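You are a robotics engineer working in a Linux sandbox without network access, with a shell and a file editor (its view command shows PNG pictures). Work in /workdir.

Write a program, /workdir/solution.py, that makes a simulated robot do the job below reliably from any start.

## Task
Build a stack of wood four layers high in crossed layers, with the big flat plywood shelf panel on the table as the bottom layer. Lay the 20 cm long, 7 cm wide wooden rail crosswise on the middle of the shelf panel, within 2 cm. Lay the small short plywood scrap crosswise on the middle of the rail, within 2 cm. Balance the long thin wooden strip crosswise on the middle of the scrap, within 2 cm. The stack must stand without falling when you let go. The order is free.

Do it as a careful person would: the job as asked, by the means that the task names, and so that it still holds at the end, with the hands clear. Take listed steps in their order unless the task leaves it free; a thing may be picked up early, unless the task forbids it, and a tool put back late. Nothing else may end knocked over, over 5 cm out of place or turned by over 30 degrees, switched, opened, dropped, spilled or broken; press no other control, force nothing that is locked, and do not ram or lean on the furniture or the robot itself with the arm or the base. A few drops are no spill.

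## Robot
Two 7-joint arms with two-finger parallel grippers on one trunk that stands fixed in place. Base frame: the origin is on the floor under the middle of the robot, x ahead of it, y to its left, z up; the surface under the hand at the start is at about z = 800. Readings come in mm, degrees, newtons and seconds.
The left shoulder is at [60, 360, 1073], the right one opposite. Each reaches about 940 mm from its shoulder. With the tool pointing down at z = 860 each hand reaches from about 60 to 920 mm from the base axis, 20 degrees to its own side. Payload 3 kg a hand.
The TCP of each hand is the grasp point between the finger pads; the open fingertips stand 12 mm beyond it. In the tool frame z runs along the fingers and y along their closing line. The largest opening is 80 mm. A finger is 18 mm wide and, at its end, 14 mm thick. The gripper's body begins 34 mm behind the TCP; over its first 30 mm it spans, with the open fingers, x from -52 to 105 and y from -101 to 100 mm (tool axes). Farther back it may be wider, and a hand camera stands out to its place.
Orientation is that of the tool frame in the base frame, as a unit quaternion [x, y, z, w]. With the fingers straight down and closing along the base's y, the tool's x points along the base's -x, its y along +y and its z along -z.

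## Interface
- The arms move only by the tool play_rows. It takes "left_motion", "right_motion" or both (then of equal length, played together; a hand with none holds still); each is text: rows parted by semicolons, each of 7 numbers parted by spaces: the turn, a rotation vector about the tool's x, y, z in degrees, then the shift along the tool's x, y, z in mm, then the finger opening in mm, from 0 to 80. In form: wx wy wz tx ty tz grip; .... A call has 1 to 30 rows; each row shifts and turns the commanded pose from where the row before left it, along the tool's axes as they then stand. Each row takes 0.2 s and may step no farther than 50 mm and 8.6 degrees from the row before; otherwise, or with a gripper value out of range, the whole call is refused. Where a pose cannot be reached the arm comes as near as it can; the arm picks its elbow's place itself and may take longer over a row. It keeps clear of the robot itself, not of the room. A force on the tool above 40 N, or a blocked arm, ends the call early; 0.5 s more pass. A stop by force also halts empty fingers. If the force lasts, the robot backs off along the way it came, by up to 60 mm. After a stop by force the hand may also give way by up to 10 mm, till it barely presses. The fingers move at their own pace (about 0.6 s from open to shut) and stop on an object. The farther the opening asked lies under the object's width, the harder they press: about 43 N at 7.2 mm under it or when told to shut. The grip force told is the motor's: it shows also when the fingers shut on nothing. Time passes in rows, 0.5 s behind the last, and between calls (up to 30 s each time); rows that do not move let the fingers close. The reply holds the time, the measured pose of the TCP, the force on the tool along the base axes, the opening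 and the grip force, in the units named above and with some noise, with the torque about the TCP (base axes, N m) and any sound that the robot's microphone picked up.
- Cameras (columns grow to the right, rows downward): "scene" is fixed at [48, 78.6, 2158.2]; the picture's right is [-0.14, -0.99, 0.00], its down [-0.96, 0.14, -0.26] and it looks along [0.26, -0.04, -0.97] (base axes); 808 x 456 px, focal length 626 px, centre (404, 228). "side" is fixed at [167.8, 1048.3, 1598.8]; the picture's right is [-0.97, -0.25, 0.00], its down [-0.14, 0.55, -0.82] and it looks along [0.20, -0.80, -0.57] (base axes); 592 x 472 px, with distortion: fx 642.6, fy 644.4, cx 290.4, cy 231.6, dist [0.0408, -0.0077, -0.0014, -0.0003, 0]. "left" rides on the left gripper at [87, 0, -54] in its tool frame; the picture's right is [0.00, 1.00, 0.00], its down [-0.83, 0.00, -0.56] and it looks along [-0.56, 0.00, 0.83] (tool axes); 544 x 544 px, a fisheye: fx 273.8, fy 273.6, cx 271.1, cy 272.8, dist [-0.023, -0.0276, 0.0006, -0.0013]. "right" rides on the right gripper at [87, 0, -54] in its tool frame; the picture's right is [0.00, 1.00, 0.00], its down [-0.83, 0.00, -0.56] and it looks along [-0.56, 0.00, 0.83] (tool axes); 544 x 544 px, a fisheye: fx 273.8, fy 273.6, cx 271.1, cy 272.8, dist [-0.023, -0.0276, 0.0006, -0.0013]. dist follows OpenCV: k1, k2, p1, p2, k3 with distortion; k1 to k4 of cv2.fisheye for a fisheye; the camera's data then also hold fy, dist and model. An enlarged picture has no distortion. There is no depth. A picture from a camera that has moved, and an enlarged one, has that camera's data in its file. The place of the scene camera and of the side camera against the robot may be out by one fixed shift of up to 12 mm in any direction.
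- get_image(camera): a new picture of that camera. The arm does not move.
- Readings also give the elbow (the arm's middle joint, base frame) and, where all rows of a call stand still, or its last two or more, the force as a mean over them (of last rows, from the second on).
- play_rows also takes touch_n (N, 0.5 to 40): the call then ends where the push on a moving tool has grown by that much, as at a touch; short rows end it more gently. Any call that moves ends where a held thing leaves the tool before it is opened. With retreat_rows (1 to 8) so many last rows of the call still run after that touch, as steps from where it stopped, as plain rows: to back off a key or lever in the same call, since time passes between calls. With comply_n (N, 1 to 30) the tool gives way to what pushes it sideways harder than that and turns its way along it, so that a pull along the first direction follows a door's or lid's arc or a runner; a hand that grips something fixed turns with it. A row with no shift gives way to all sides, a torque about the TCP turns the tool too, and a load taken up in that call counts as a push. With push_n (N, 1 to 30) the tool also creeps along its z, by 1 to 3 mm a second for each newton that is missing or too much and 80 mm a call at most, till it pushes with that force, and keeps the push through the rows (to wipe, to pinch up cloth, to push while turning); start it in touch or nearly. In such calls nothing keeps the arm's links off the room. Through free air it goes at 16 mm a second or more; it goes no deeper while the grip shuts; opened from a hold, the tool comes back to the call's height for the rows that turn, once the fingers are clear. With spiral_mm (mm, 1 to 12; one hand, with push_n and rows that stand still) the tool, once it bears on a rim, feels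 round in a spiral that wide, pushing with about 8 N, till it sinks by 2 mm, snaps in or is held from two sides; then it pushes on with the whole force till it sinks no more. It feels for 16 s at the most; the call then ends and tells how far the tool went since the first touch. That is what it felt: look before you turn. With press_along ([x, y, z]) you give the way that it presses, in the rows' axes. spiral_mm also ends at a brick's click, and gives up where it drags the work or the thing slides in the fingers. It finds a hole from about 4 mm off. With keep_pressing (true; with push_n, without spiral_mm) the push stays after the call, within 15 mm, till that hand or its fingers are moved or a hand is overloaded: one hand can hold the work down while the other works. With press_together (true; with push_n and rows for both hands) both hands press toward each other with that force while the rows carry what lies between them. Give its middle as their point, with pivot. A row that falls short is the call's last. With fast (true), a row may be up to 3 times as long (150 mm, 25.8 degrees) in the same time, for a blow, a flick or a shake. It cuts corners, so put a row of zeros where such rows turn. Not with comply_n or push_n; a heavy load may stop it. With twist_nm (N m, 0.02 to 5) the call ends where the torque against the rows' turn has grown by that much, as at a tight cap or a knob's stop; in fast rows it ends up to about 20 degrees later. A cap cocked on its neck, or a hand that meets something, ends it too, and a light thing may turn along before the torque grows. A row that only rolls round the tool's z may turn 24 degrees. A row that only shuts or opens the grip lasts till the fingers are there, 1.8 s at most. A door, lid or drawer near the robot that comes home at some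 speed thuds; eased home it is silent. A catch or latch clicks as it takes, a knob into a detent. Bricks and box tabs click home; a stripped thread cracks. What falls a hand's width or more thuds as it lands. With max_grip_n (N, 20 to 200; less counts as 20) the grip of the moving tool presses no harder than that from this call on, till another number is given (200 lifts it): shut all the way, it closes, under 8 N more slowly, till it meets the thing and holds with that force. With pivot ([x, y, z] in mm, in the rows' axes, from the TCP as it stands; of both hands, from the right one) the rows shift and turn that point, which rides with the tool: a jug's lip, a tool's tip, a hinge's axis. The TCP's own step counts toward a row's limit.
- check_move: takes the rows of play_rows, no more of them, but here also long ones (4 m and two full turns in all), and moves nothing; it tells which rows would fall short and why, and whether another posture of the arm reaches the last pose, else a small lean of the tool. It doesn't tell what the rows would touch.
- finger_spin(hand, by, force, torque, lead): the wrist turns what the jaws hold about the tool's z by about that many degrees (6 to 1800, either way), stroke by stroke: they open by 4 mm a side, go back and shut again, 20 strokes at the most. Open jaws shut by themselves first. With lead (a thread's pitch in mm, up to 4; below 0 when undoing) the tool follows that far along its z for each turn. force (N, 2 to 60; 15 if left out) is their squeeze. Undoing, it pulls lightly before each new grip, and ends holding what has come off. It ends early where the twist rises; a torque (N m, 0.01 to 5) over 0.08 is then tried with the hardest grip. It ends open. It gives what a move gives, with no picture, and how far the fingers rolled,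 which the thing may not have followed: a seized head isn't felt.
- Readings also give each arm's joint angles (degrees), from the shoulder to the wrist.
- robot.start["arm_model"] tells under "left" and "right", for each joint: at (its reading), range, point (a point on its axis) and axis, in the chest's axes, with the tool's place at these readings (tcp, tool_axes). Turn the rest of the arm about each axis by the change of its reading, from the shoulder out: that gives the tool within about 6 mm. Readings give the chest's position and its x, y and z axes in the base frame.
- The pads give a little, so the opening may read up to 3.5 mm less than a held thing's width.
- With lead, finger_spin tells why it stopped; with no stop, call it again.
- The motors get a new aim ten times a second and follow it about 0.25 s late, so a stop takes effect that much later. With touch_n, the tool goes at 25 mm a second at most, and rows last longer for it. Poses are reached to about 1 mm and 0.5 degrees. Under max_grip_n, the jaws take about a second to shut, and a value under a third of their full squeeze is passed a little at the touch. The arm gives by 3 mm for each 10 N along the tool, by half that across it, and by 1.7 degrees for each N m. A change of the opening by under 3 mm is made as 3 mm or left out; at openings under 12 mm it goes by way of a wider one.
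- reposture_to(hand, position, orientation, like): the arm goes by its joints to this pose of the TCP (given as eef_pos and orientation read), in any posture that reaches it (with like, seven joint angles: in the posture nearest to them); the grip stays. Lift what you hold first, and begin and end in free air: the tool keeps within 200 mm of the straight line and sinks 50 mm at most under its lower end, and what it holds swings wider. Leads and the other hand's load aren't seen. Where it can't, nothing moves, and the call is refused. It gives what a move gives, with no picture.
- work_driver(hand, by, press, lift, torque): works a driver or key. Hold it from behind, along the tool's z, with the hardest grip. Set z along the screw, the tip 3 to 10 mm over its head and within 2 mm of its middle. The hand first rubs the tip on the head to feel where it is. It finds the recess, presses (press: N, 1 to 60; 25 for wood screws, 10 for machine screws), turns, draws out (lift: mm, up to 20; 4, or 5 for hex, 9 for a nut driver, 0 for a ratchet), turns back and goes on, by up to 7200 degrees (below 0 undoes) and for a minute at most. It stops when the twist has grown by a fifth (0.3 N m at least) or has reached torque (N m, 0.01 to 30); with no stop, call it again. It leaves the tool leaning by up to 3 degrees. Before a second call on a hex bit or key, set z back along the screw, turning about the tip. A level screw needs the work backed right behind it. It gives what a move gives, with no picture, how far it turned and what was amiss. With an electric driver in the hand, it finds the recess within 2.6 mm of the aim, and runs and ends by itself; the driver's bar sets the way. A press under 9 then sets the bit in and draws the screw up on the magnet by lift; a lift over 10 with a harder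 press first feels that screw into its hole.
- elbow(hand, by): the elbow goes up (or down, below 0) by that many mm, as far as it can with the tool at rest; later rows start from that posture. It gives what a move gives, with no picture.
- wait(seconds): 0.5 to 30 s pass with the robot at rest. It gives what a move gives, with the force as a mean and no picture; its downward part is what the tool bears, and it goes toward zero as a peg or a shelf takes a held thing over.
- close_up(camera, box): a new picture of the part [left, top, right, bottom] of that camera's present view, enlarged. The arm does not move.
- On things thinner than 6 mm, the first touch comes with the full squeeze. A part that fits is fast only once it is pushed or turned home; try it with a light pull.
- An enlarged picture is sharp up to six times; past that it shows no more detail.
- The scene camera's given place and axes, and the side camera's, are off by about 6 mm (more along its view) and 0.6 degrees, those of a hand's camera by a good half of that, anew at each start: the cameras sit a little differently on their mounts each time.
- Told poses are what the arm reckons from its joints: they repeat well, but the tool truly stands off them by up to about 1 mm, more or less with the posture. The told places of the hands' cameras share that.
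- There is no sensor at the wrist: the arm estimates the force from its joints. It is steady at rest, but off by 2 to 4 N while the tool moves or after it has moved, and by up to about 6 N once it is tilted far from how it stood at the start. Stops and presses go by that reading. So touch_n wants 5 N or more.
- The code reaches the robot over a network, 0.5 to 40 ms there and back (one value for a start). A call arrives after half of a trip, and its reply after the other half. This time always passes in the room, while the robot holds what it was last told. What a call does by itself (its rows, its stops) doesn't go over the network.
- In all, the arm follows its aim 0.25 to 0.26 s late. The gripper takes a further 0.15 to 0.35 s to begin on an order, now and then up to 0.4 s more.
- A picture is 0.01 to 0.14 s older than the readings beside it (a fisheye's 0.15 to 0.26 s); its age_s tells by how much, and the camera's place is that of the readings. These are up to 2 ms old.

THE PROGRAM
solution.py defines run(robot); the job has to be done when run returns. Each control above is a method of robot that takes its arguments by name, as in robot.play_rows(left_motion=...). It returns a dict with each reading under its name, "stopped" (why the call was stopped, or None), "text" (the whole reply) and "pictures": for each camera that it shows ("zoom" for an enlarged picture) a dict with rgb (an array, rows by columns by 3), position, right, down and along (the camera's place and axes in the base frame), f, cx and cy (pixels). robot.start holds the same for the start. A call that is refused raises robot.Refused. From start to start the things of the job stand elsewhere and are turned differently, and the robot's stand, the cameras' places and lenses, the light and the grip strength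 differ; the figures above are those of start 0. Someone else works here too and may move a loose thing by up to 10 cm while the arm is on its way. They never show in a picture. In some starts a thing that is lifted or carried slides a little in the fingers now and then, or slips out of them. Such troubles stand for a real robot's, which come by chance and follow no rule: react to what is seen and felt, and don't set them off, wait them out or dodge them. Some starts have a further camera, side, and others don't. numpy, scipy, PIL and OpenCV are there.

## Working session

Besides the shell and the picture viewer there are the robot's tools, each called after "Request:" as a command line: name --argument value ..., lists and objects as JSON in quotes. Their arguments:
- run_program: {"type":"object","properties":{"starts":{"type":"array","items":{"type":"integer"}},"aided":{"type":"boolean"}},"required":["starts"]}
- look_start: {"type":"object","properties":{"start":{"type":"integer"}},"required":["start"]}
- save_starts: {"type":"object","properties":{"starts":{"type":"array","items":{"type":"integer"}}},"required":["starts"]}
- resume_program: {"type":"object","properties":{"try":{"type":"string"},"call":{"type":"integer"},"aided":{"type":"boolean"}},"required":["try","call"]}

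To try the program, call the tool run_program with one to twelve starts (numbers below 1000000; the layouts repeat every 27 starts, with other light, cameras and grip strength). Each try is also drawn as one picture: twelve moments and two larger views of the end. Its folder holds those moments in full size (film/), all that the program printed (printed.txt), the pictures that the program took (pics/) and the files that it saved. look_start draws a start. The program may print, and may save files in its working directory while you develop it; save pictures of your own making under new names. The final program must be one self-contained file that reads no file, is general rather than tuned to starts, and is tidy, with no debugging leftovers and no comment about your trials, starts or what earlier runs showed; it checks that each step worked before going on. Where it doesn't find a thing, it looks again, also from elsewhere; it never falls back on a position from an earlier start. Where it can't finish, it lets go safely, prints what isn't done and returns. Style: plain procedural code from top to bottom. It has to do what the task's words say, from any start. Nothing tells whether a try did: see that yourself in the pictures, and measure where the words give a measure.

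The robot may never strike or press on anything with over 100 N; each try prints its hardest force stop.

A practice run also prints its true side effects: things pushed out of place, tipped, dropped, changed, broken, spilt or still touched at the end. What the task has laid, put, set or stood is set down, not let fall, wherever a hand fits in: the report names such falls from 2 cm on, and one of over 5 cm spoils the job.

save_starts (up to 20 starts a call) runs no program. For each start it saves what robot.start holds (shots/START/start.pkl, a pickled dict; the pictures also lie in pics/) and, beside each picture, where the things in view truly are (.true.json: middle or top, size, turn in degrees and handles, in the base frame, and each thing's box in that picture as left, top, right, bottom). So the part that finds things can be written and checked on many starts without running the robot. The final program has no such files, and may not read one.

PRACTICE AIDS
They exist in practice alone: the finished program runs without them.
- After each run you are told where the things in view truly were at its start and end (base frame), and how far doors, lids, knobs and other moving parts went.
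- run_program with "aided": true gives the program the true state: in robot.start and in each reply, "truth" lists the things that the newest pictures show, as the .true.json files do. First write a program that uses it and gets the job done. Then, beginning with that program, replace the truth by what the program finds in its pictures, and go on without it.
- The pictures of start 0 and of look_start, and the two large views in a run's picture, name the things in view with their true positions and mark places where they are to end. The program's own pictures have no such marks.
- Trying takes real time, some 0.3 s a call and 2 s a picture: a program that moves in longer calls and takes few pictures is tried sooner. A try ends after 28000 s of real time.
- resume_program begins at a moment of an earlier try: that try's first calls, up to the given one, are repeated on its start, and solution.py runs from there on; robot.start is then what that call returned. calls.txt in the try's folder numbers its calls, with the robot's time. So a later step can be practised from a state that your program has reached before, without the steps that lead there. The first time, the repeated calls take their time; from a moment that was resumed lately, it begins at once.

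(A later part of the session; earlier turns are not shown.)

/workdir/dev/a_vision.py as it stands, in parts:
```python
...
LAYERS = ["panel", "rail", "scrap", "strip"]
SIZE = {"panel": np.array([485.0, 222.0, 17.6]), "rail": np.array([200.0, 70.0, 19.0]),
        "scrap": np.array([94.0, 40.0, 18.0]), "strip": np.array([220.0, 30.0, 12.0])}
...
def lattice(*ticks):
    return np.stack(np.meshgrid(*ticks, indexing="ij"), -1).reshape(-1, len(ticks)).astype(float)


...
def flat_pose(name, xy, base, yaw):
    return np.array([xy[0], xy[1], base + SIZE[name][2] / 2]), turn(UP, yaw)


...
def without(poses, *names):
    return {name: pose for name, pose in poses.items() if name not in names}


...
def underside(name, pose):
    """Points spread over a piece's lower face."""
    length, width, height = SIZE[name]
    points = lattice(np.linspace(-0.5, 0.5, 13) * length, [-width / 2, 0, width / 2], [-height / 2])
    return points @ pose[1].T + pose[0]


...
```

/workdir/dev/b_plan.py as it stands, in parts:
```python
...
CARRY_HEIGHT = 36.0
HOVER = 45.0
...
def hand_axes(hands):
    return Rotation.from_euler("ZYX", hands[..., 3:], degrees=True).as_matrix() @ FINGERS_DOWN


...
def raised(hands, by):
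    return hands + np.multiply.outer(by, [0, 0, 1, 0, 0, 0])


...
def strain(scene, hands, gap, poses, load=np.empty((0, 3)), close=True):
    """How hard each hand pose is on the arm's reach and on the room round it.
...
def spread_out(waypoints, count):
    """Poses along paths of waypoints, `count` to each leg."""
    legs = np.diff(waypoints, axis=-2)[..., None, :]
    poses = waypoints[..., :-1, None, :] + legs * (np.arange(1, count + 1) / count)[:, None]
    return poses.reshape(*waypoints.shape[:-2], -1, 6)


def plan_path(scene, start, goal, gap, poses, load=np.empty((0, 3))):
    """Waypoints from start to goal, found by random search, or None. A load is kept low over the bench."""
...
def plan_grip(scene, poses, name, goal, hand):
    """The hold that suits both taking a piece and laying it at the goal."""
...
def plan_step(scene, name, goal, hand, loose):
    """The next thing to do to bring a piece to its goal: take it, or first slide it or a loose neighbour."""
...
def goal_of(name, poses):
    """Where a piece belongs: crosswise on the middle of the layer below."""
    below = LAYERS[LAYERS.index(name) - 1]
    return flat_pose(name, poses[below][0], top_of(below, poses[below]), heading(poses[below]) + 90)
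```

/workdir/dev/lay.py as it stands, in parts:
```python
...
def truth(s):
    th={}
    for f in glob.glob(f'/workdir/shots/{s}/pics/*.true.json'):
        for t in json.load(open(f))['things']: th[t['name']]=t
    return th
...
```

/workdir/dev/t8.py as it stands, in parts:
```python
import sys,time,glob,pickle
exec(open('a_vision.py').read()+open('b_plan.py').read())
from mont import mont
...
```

View /workdir/dev/m1.png

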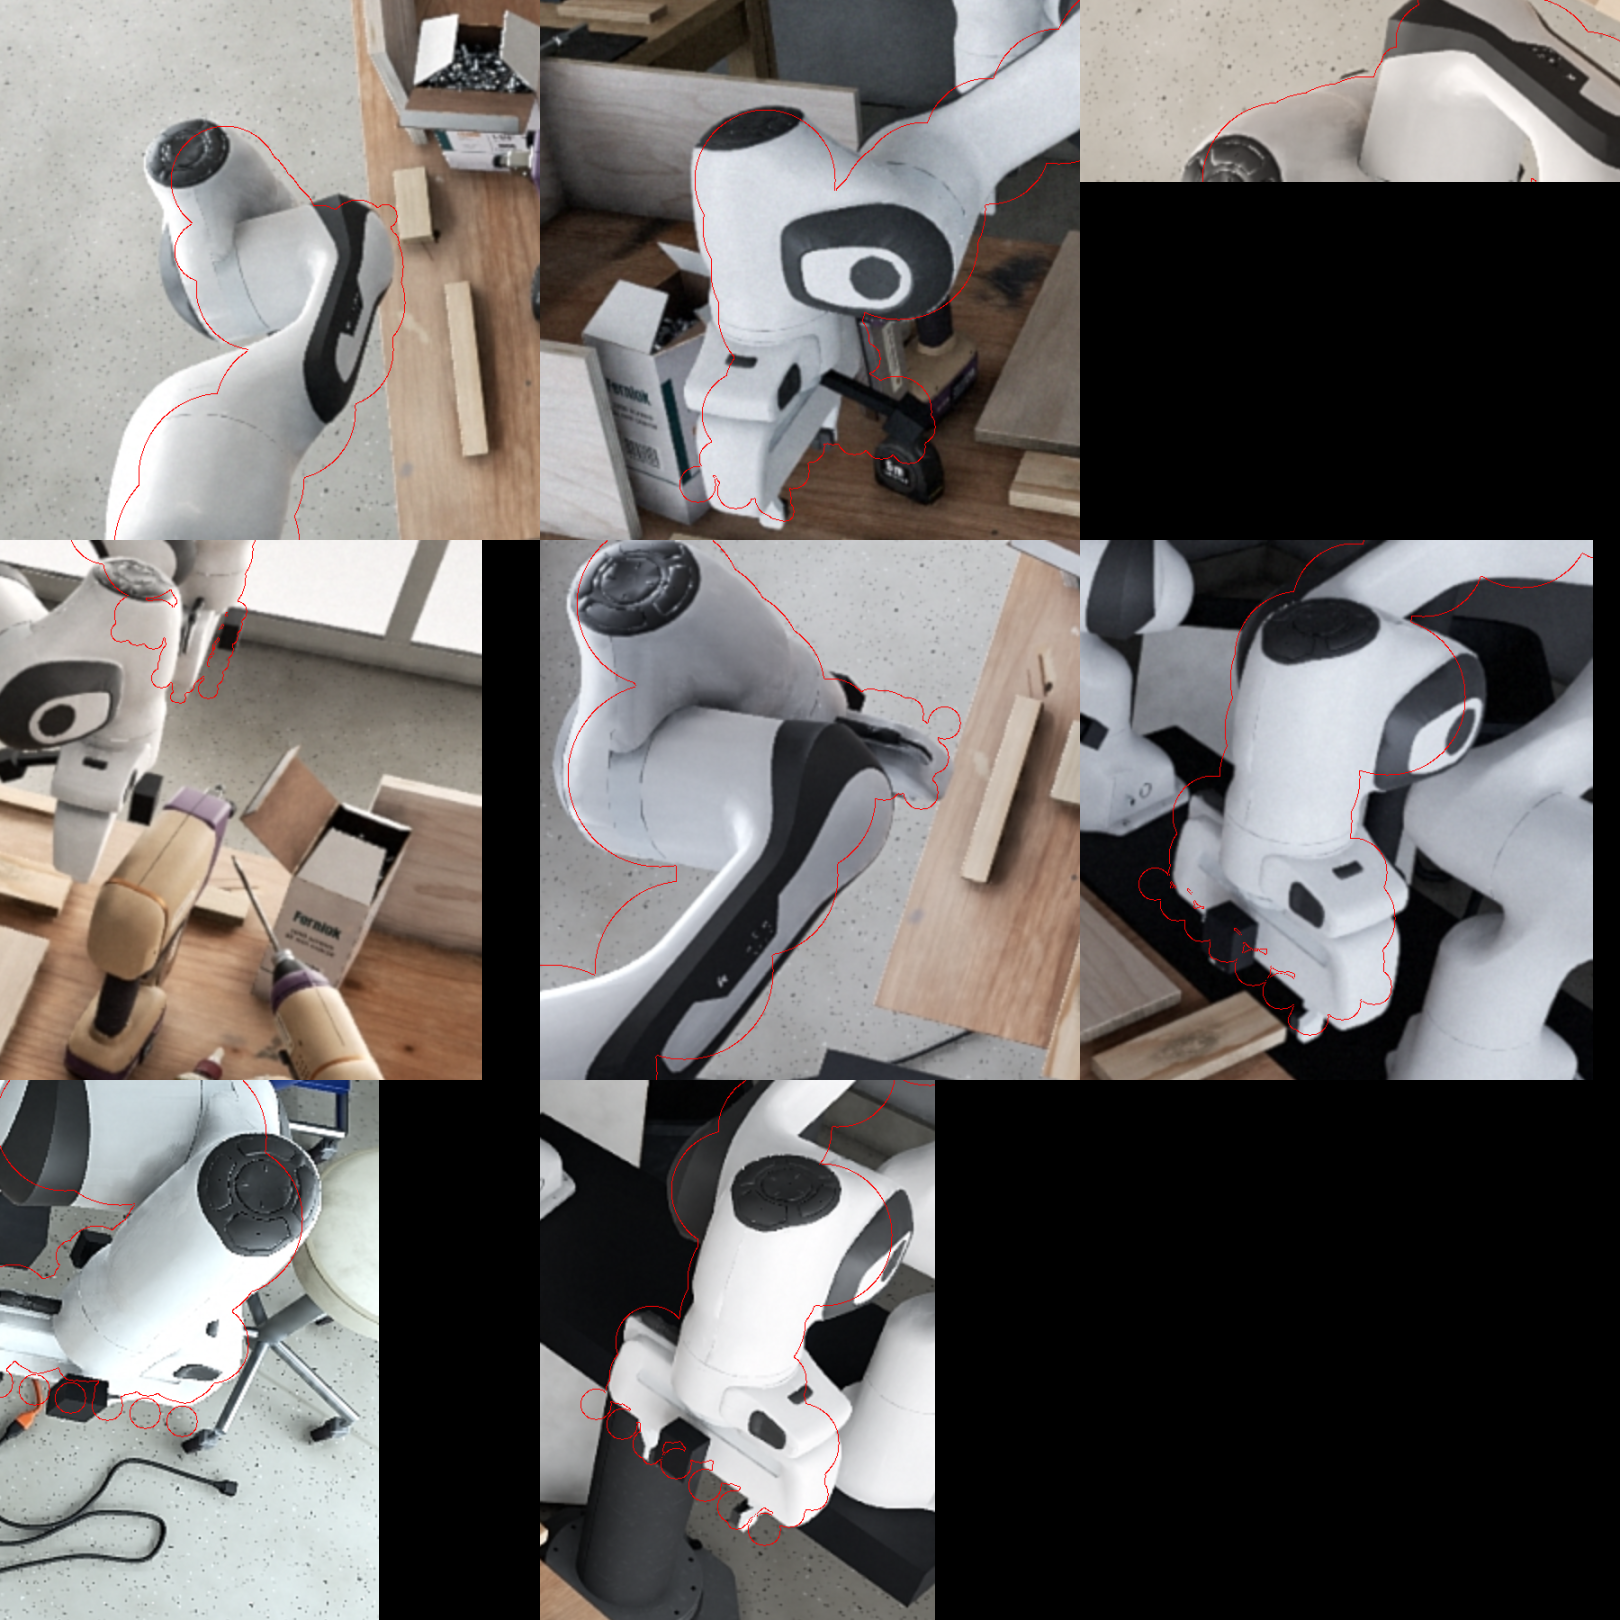

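```bash
cd /workdir/dev; python - <<'E'
s=open('b_plan.py').read()
a=s.index('PALM = '); b=s.index('LEANS = ')
s=s[:a]+'''PALM = np.vstack([lattice([-17, 17], np.linspace(-89, 89, 8), [-47], [13]),
                  lattice([0], np.linspace(-74, 74, 5), [-66, -85], [30]),
                  lattice([50, 71, 92], [-11, 11], [-48], [14]),
                  [[-38, 0, -52, 21], [-38, 0, -72, 21], [82, 0, -66, 26], [50, 0, -88, 24], [0, 70, -118, 32]],
                  lattice([0], [0], [-135, -172, -210, -248], [47])])
# Balls (back along the forearm, out to its bulging side, radius) from the wrist's middle.
FOREARM = np.array([[0, -10, 54], [0, 45, 52], [0, 82, 47], [60, 85, 45], [125, 80, 46], [190, 55, 52],
                    [250, 15, 58], [320, 0, 60]], float)
'''+s[b:]
open('b_plan.py','w').write(s)
E
cat > t9.py <<'E'
import sys,time,glob,pickle
exec(open('a_vision.py').read()+open('b_plan.py').read())
from lay import truth
np.set_printoptions(precision=0,suppress=True,linewidth=170)
TN={'panel':'plywood shelf panel','rail':'fir rail','scrap':'plywood scrap','strip':'fir trim strip'}
M={k:pickle.load(open(f'map_{k}.pkl','rb')) for k in (21,1,13,6)}
def scene_of(s):
    th=truth(s); off=np.array(th['brad nailer']['centre'][:2])-[556,60]; off=tuple((np.round(off/50)*50).astype(int))
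    k={(0,0):21,(50,0):1,(0,50):13,(300,0):6,(50,50):1}[off]
    c,b=M[k][:2]
    if off==(50,50): c=np.roll(c,8,1); b=np.roll(b,8,1)
    return SimpleNamespace(clutter=c,bench=b,random=np.random.default_rng(0),poses={n:flat_pose(n,th[TN[n]]['centre'],800,th[TN[n]]['yaw']) for n in LAYERS})
if __name__=='__main__':
  for s in map(int,sys.argv[1:]):
    sc=scene_of(s); hand=np.array([450,300,1200,0,0,0.]); t0=time.time()
    print('==',s)
    for i,n in enumerate(LAYERS[1:],1):
        for it in range(5):
            p=plan_step(sc,n,goal_of(n,sc.poses),hand,LAYERS[i:])
            if p is None:
                g=plan_grip(sc,sc.poses,n,goal_of(n,sc.poses),hand); print('  ',n,'NO PLAN',g.cost,g.hand,g.lay); break
            way=plan_path(sc,hand,raised(p.hand,HOVER),p.gap,sc.poses)
            if p.shift is not None:
                print('   slide',p.name,p.shift[:2],'cost %.2f strain %.2f'%(p.cost,p.strain),p.hand,'path',None if way is None else len(way))
                sc.poses[p.name]=(sc.poses[p.name][0]+p.shift,sc.poses[p.name][1]); hand=raised(p.hand,HOVER)+np.append(p.shift,[0,0,0])
            else:
                load=(underside(n,sc.poses[n])-p.hand[:3])@hand_axes(p.hand)
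                a=raised(p.hand,CARRY_HEIGHT); b=raised(p.lay,18)
                w2=plan_path(sc,a,b,SIZE[n][1],without(sc.poses,n),load)
                mx=None if w2 is None else round(strain(sc,spread_out(np.vstack([a,w2]),30),SIZE[n][1],without(sc.poses,n),load,False).max(),2)
                print('   take',n,'cost %.2f strain %.2f'%(p.cost,p.strain),p.hand[:5],p.lay[:5],'path',None if way is None else len(way),'carry',mx)
                sc.poses[n]=p.goal; hand=np.array([400,-100,1200,0,0,0.]); break
    print('   t %.0f'%(time.time()-t0))
E
export OMP_NUM_THREADS=1 OPENBLAS_NUM_THREADS=1; (python t9.py $(seq 0 13) > o1.txt 2>&1 & python t9.py $(seq 14 26) > o2.txt 2>&1; wait); cat o1.txt o2.txt
```

```text
== 0
   slide rail [0. 8.] cost 0.50 strain 0.00 [308. 131. 833.   0.  12.   0.] path 1
   take rail cost 0.17 strain 0.08 [306. 139. 817.   0.  16.] [ 360. -170.  835.    0.   16.] path 1 carry 0.01
   slide scrap [-39.  16.] cost 1.11 strain 0.39 [642. 327. 831. -60. -10.   0.] path 4
   take scrap cost 0.39 strain 0.28 [611. 341. 816.  -0.  -5.] [ 360. -158.  852.  -90.   -5.] path 1 carry 0.06
   take strip cost 0.31 strain 0.19 [427. 281. 816.   0.   8.] [ 348. -170.  871.    0.    8.] path 1 carry 0.1
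   t 3
== 1
   take rail cost 0.18 strain 0.09 [376. 134. 817.  -0.  16.] [ 410. -170.  835.   -0.   16.] path 1 carry 0.0
   take scrap cost 0.22 strain 0.13 [698. 368. 816.  -0. -10.] [ 410. -170.  853.  -90.  -10.] path 4 carry 0.07
   take strip cost 0.17 strain 0.08 [431. 366. 817.  -0.  16.] [ 410. -170.  872.   -0.   16.] path 1 carry 0.02
   t 3
== 2
   take rail cost 0.17 strain 0.08 [413. 324. 817.   0.  16.] [ 410. -120.  835.   -0.   16.] path 1 carry 0.0
   slide scrap [16. 39.] cost 0.99 strain 0.21 [619. 308. 832. -75. -20.  -0.] path 4
   take scrap cost 0.32 strain 0.20 [655. 343. 816.  -0. -10.] [ 410. -120.  853.  -90.  -10.] path 1 carry 0.16
   take strip cost 0.17 strain 0.08 [522. 417. 817.   0.  16.] [ 410. -120.  872.   -0.   16.] path 1 carry 0.24
   t 4
== 3
   take rail cost 0.17 strain 0.08 [363. 159. 817.  -0.  16.] [ 368. -147.  835.    7.   16.] path 1 carry 0.0
   take scrap cost 0.75 strain 0.61 [715. 340. 817.   0. -15.] [ 367. -135.  854.  -83.  -15.] path 4 carry 0.37
   slide strip [ 0. 80.] cost 0.76 strain 0.00 [543. 247. 826. -90. -20.   0.] path 4
   take strip cost 0.22 strain 0.10 [ 543.  323.  817. -180.  -15.] [ 368. -147.  872. -173.  -15.] path 1 carry 0.28
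   t 4
== 4
   slide rail [ 6. 15.] cost 0.53 strain 0.00 [428. 297. 833.   0.  12.   0.] path 1
   take rail cost 0.17 strain 0.08 [432. 312. 817.   0.  16.] [ 372. -119.  835.   -1.   16.] path 1 carry 0.0
   take scrap cost 0.32 strain 0.14 [692. 356. 816.  -0. -10.] [372. -95. 853. -91. -10.] path 4 carry 0.24
   take strip cost 0.17 strain 0.08 [457. 233. 817.  -0.  16.] [ 372. -119.  872.   -1.   16.] path 1 carry 0.04
   t 4
== 5
   take rail cost 0.17 strain 0.08 [327. 213. 817.   0.  16.] [ 315. -116.  835.   -1.   16.] path 1 carry 0.0
   take scrap cost 0.86 strain 0.78 [605. 265. 816.  -0. -10.] [ 315. -116.  853.  -91.  -10.] path 4 carry 0.28
   take strip cost 0.20 strain 0.09 [335. 368. 817.  -0.  16.] [ 321. -116.  872.   -1.   16.] path 1 carry 0.01
   t 2
== 6
   take rail cost 0.19 strain 0.16 [597. 186. 816.   0.   8.] [ 607. -139.  834.   -1.    8.] path 1 carry 0.0
   take scrap cost 0.61 strain 0.46 [887. 297. 817.   0. -15.] [ 607. -127.  854.  -91.  -15.] path 4 carry 0.04
   take strip cost 0.17 strain 0.14 [691. 327. 816.   0. -10.] [ 607. -139.  871.   -1.  -10.] path 1 carry 0.05
   t 3
== 7
   take rail cost 0.17 strain 0.08 [406. 396. 817.  -0.  16.] [ 367. -100.  835.    4.   16.] path 1 carry 0.0
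   take scrap cost 0.27 strain 0.22 [614. 377. 816.  -0.  -5.] [ 367. -100.  852.  -86.   -5.] path 4 carry 0.1
   slide strip [ 0. 80.] cost 0.71 strain 0.01 [ 536.  300.  825. -105.  -10.    0.] path 4
   take strip cost 0.20 strain 0.08 [ 535.  378.  817. -180.  -15.] [ 367. -100.  872. -176.  -15.] path 1 carry 0.23
   t 3
== 8
   take rail cost 0.17 strain 0.08 [411. 186. 817.  -0.  16.] [ 369. -170.  835.    2.   16.] path 1 carry 0.02
   slide scrap [-42.   0.] cost 0.99 strain 0.16 [737. 415. 834. -60. -10.  12.] path 4
   take scrap cost 0.31 strain 0.18 [705. 414. 816.   0. -10.] [ 369. -158.  853.  -88.  -10.] path 1 carry 0.02
   take strip cost 0.17 strain 0.08 [410. 344. 817.   0.  16.] [ 369. -170.  872.    2.   16.] path 1 carry 0.0
   t 1
== 9
   slide rail [3. 7.] cost 0.50 strain 0.00 [368. 179. 833.   0.  12.   0.] path 1
   take rail cost 0.17 strain 0.08 [369. 186. 817.   0.  16.] [ 410. -120.  835.   -0.   16.] path 1 carry 0.01
   take scrap cost 0.23 strain 0.15 [699. 407. 816.   0. -10.] [ 410. -120.  853.  -90.  -10.] path 4 carry 0.05
   take strip cost 0.17 strain 0.08 [365. 317. 817.  -0.  16.] [ 410. -120.  872.   -0.   16.] path 1 carry 0.01
   t 2
== 10
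   slide rail [0. 8.] cost 0.50 strain 0.00 [364. 177. 833.   0.  12.   0.] path 1
   take rail cost 0.17 strain 0.08 [362. 185. 817.  -0.  16.] [ 360. -120.  835.   -0.   16.] path 1 carry 0.0
   take scrap cost 0.22 strain 0.09 [407. 272. 817.   0.  16.] [ 360. -120.  854.  -90.   16.] path 1 carry 0.01
   take strip cost 0.17 strain 0.08 [401. 343. 817.  -0.  16.] [ 360. -120.  872.   -0.   16.] path 1 carry 0.05
   t 3
== 11
   take rail cost 0.17 strain 0.08 [343. 185. 817.   0.  16.] [ 313. -192.  835.   -5.   16.] path 1 carry 0.0
   take scrap cost 0.21 strain 0.08 [391. 368. 817.   0.  16.] [ 313. -192.  854.  -95.   16.] path 1 carry 0.0
   slide strip [23. 55.] cost 0.64 strain 0.02 [478. 267. 824. -45.   0.   0.] path 4
   take strip cost 0.19 strain 0.08 [501. 322. 817.  -0.  16.] [ 313. -192.  872.   -5.   16.] path 1 carry 0.59
   t 2
== 12
   slide strip [ -6. -15.] cost 0.52 strain 0.00 [397. 291. 826.   0.  12.   0.] path 1
   take rail cost 0.17 strain 0.08 [377. 354. 817.   0.  16.] [ 410. -170.  835.   -0.   16.] path 1 carry 0.0
   take scrap cost 0.21 strain 0.08 [564. 330. 817.  -0.  16.] [ 410. -170.  854.  -90.   16.] path 4 carry 0.09
   take strip cost 0.17 strain 0.08 [389. 276. 817.   0.  16.] [ 410. -170.  872.   -0.   16.] path 1 carry 0.07
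   t 3
== 13
   take rail cost 0.18 strain 0.09 [291. 195. 817.   0.  16.] [ 360. -120.  835.   -0.   16.] path 1 carry 0.0
   slide scrap [-105.    0.] cost 0.97 strain 0.24 [536. 289. 831. -90. -10.   0.] path 4
   take scrap cost 0.30 strain 0.16 [419. 287. 816.  -0.   8.] [ 360. -108.  853.  -90.    8.] path 1 carry 0.02
   take strip cost 0.23 strain 0.11 [495. 365. 817.  -0.  16.] [ 366. -120.  872.    0.   16.] path 4 carry 0.09
   t 3
== 14
   take rail cost 0.17 strain 0.08 [357. 149. 817.  -0.  16.] [ 410. -170.  835.   -0.   16.] path 1 carry 0.0
   take scrap cost 0.27 strain 0.22 [638. 349. 816.  -0.  -5.] [ 410. -170.  852.  -90.   -5.] path 4 carry 0.12
   take strip cost 0.17 strain 0.08 [417. 234. 817.  -0.  16.] [ 410. -170.  872.   -0.   16.] path 1 carry 0.04
   t 2
== 15
   take rail cost 0.25 strain 0.22 [618. 167. 816.  -0. -10.] [ 660. -170.  834.    0.  -10.] path 1 carry 0.02
   take scrap cost 0.21 strain 0.08 [865. 356. 817.  -0. -15.] [ 660. -170.  854.  -90.  -15.] path 1 carry 0.07
   take strip cost 0.24 strain 0.20 [658. 304. 816.   0. -10.] [ 660. -170.  871.    0.  -10.] path 1 carry 0.03
   t 2
== 16
   take rail cost 0.17 strain 0.08 [440. 334. 817.   0.  16.] [ 410. -170.  835.   -0.   16.] path 1 carry 0.0
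   take scrap cost 0.27 strain 0.22 [638. 337. 816.  -0.  -5.] [ 410. -170.  852.  -90.   -5.] path 4 carry 0.13
   take strip cost 0.39 strain 0.27 [477. 226. 816.   0.   8.] [ 398. -170.  871.   -0.    8.] path 1 carry 0.11
   t 3
== 17
   take rail cost 0.17 strain 0.08 [311. 138. 817.   0.  16.] [ 360. -170.  835.    0.   16.] path 1 carry 0.0
   slide scrap [16. 39.] cost 0.79 strain 0.08 [570. 267. 832. 105.  12.   0.] path 4
   take scrap cost 0.36 strain 0.25 [587. 304. 816.  -0.  -5.] [ 360. -170.  852.  -90.   -5.] path 4 carry 0.08
   take strip cost 0.17 strain 0.08 [416. 356. 817.  -0.  16.] [ 360. -170.  872.    0.   16.] path 1 carry 0.02
   t 4
== 18
   slide rail [ 6. 15.] cost 0.52 strain 0.00 [359. 123. 833.   0.  12.   0.] path 1
   take rail cost 0.17 strain 0.08 [363. 138. 817.   0.  16.] [ 360. -170.  835.    0.   16.] path 1 carry 0.0
   take scrap cost 0.21 strain 0.08 [441. 369. 817.  -0.  16.] [ 360. -170.  854.  -90.   16.] path 4 carry 0.14
   take strip cost 0.17 strain 0.08 [408. 243. 817.  -0.  16.] [ 360. -170.  872.    0.   16.] path 1 carry 0.12
   t 3
== 19
   take rail cost 0.17 strain 0.08 [410. 140. 817.   0.  16.] [ 410. -170.  835.   -0.   16.] path 1 carry 0.01
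   slide scrap [-11.  11.] cost 0.61 strain 0.00 [502. 275. 830. -15.   0.   0.] path 1
   take scrap cost 0.27 strain 0.17 [479. 286. 816.   0.   8.] [ 410. -158.  853.  -90.    8.] path 1 carry 0.02
   take strip cost 0.17 strain 0.08 [365. 223. 817.  -0.  16.] [ 410. -170.  872.   -0.   16.] path 1 carry 0.0
   t 4
== 20
   take rail cost 0.17 strain 0.08 [351. 334. 817.  -0.  16.] [ 410. -170.  835.   -0.   16.] path 1 carry 0.0
   take scrap cost 0.21 strain 0.08 [426. 184. 817.  -0.  16.] [ 410. -170.  854.  -90.   16.] path 1 carry 0.01
   take strip cost 0.17 strain 0.08 [409. 247. 817.  -0.  16.] [ 410. -170.  872.   -0.   16.] path 1 carry 0.03
   t 3
== 21
   take rail cost 0.17 strain 0.08 [320. 160. 817.  -0.  16.] [ 360. -170.  835.    0.   16.] path 1 carry 0.0
   slide scrap [-30.  30.] cost 1.51 strain 0.82 [649. 315. 832. -60. -20.   0.] path 4
   take scrap cost 0.50 strain 0.27 [ 616.  341.  816. -180.    8.] [ 360. -194.  853.  -90.    8.] path 4 carry 0.26
   take strip cost 0.17 strain 0.08 [454. 349. 817.   0.  16.] [ 360. -170.  872.    0.   16.] path 4 carry 0.09
   t 4
== 22
   take rail cost 0.17 strain 0.08 [328. 157. 817.  -0.  16.] [ 360. -170.  835.    0.   16.] path 1 carry 0.01
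   take scrap cost 0.26 strain 0.10 [333. 347. 817.  -0.  16.] [ 360. -182.  854.  -90.   16.] path 1 carry 0.01
   take strip cost 0.22 strain 0.17 [426. 284. 816.  -0.   8.] [ 354. -170.  871.    0.    8.] path 1 carry 0.28
   t 2
== 23
   take rail cost 0.17 strain 0.08 [344. 212. 817.   0.  16.] [ 410. -170.  835.   -0.   16.] path 1 carry 0.0
   slide scrap [-31.  74.] cost 0.74 strain 0.00 [573. 257. 831. -75. -10.  -0.] path 4
   take scrap cost 0.25 strain 0.08 [543. 329. 817.  -0.  16.] [ 410. -170.  854.  -90.   16.] path 1 carry 0.08
   take strip cost 0.17 strain 0.08 [365. 301. 817.   0.  16.] [ 410. -170.  872.   -0.   16.] path 1 carry 0.01
   t 2
== 24
   take rail cost 0.17 strain 0.08 [329. 167. 817.   0.  16.] [ 360. -170.  835.    0.   16.] path 1 carry 0.01
   take scrap cost 0.56 strain 0.39 [431. 235. 816.   0.   8.] [ 360. -146.  853.  -90.    8.] path 1 carry 0.03
   take strip cost 0.17 strain 0.08 [462. 365. 817.   0.  16.] [ 360. -170.  872.    0.   16.] path 4 carry 0.18
   t 3
== 25
   slide rail [-55. -23.] cost 0.67 strain 0.00 [487. 296. 833. -45.  12.   0.] path 1
   take rail cost 0.21 strain 0.08 [412. 275. 817.   0.  16.] [ 342. -170.  835.    0.   16.] path 1 carry 0.0
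   slide scrap [-120.  -50.] cost 1.62 strain 0.91 [697. 361. 833. -75.   0.  12.] path 4
   take scrap cost 0.36 strain 0.25 [586. 312. 816.  -0.  -5.] [ 360. -158.  852.  -90.   -5.] path 1 carry 0.2
   take strip cost 0.17 strain 0.08 [349. 361. 817.  -0.  16.] [ 360. -170.  872.    0.   16.] path 1 carry 0.06
   t 4
== 26
   take rail cost 0.17 strain 0.08 [332. 202. 817.  -0.  16.] [ 333. -171.  835.    4.   16.] path 1 carry 0.0
   take scrap cost 0.21 strain 0.08 [425. 366. 817.   0.  16.] [ 333. -171.  854.  -86.   16.] path 1 carry 0.06
   take strip cost 0.26 strain 0.21 [431. 290. 816.  -0.   8.] [ 327. -171.  871.    4.    8.] path 4 carry 0.01
   t 2
```

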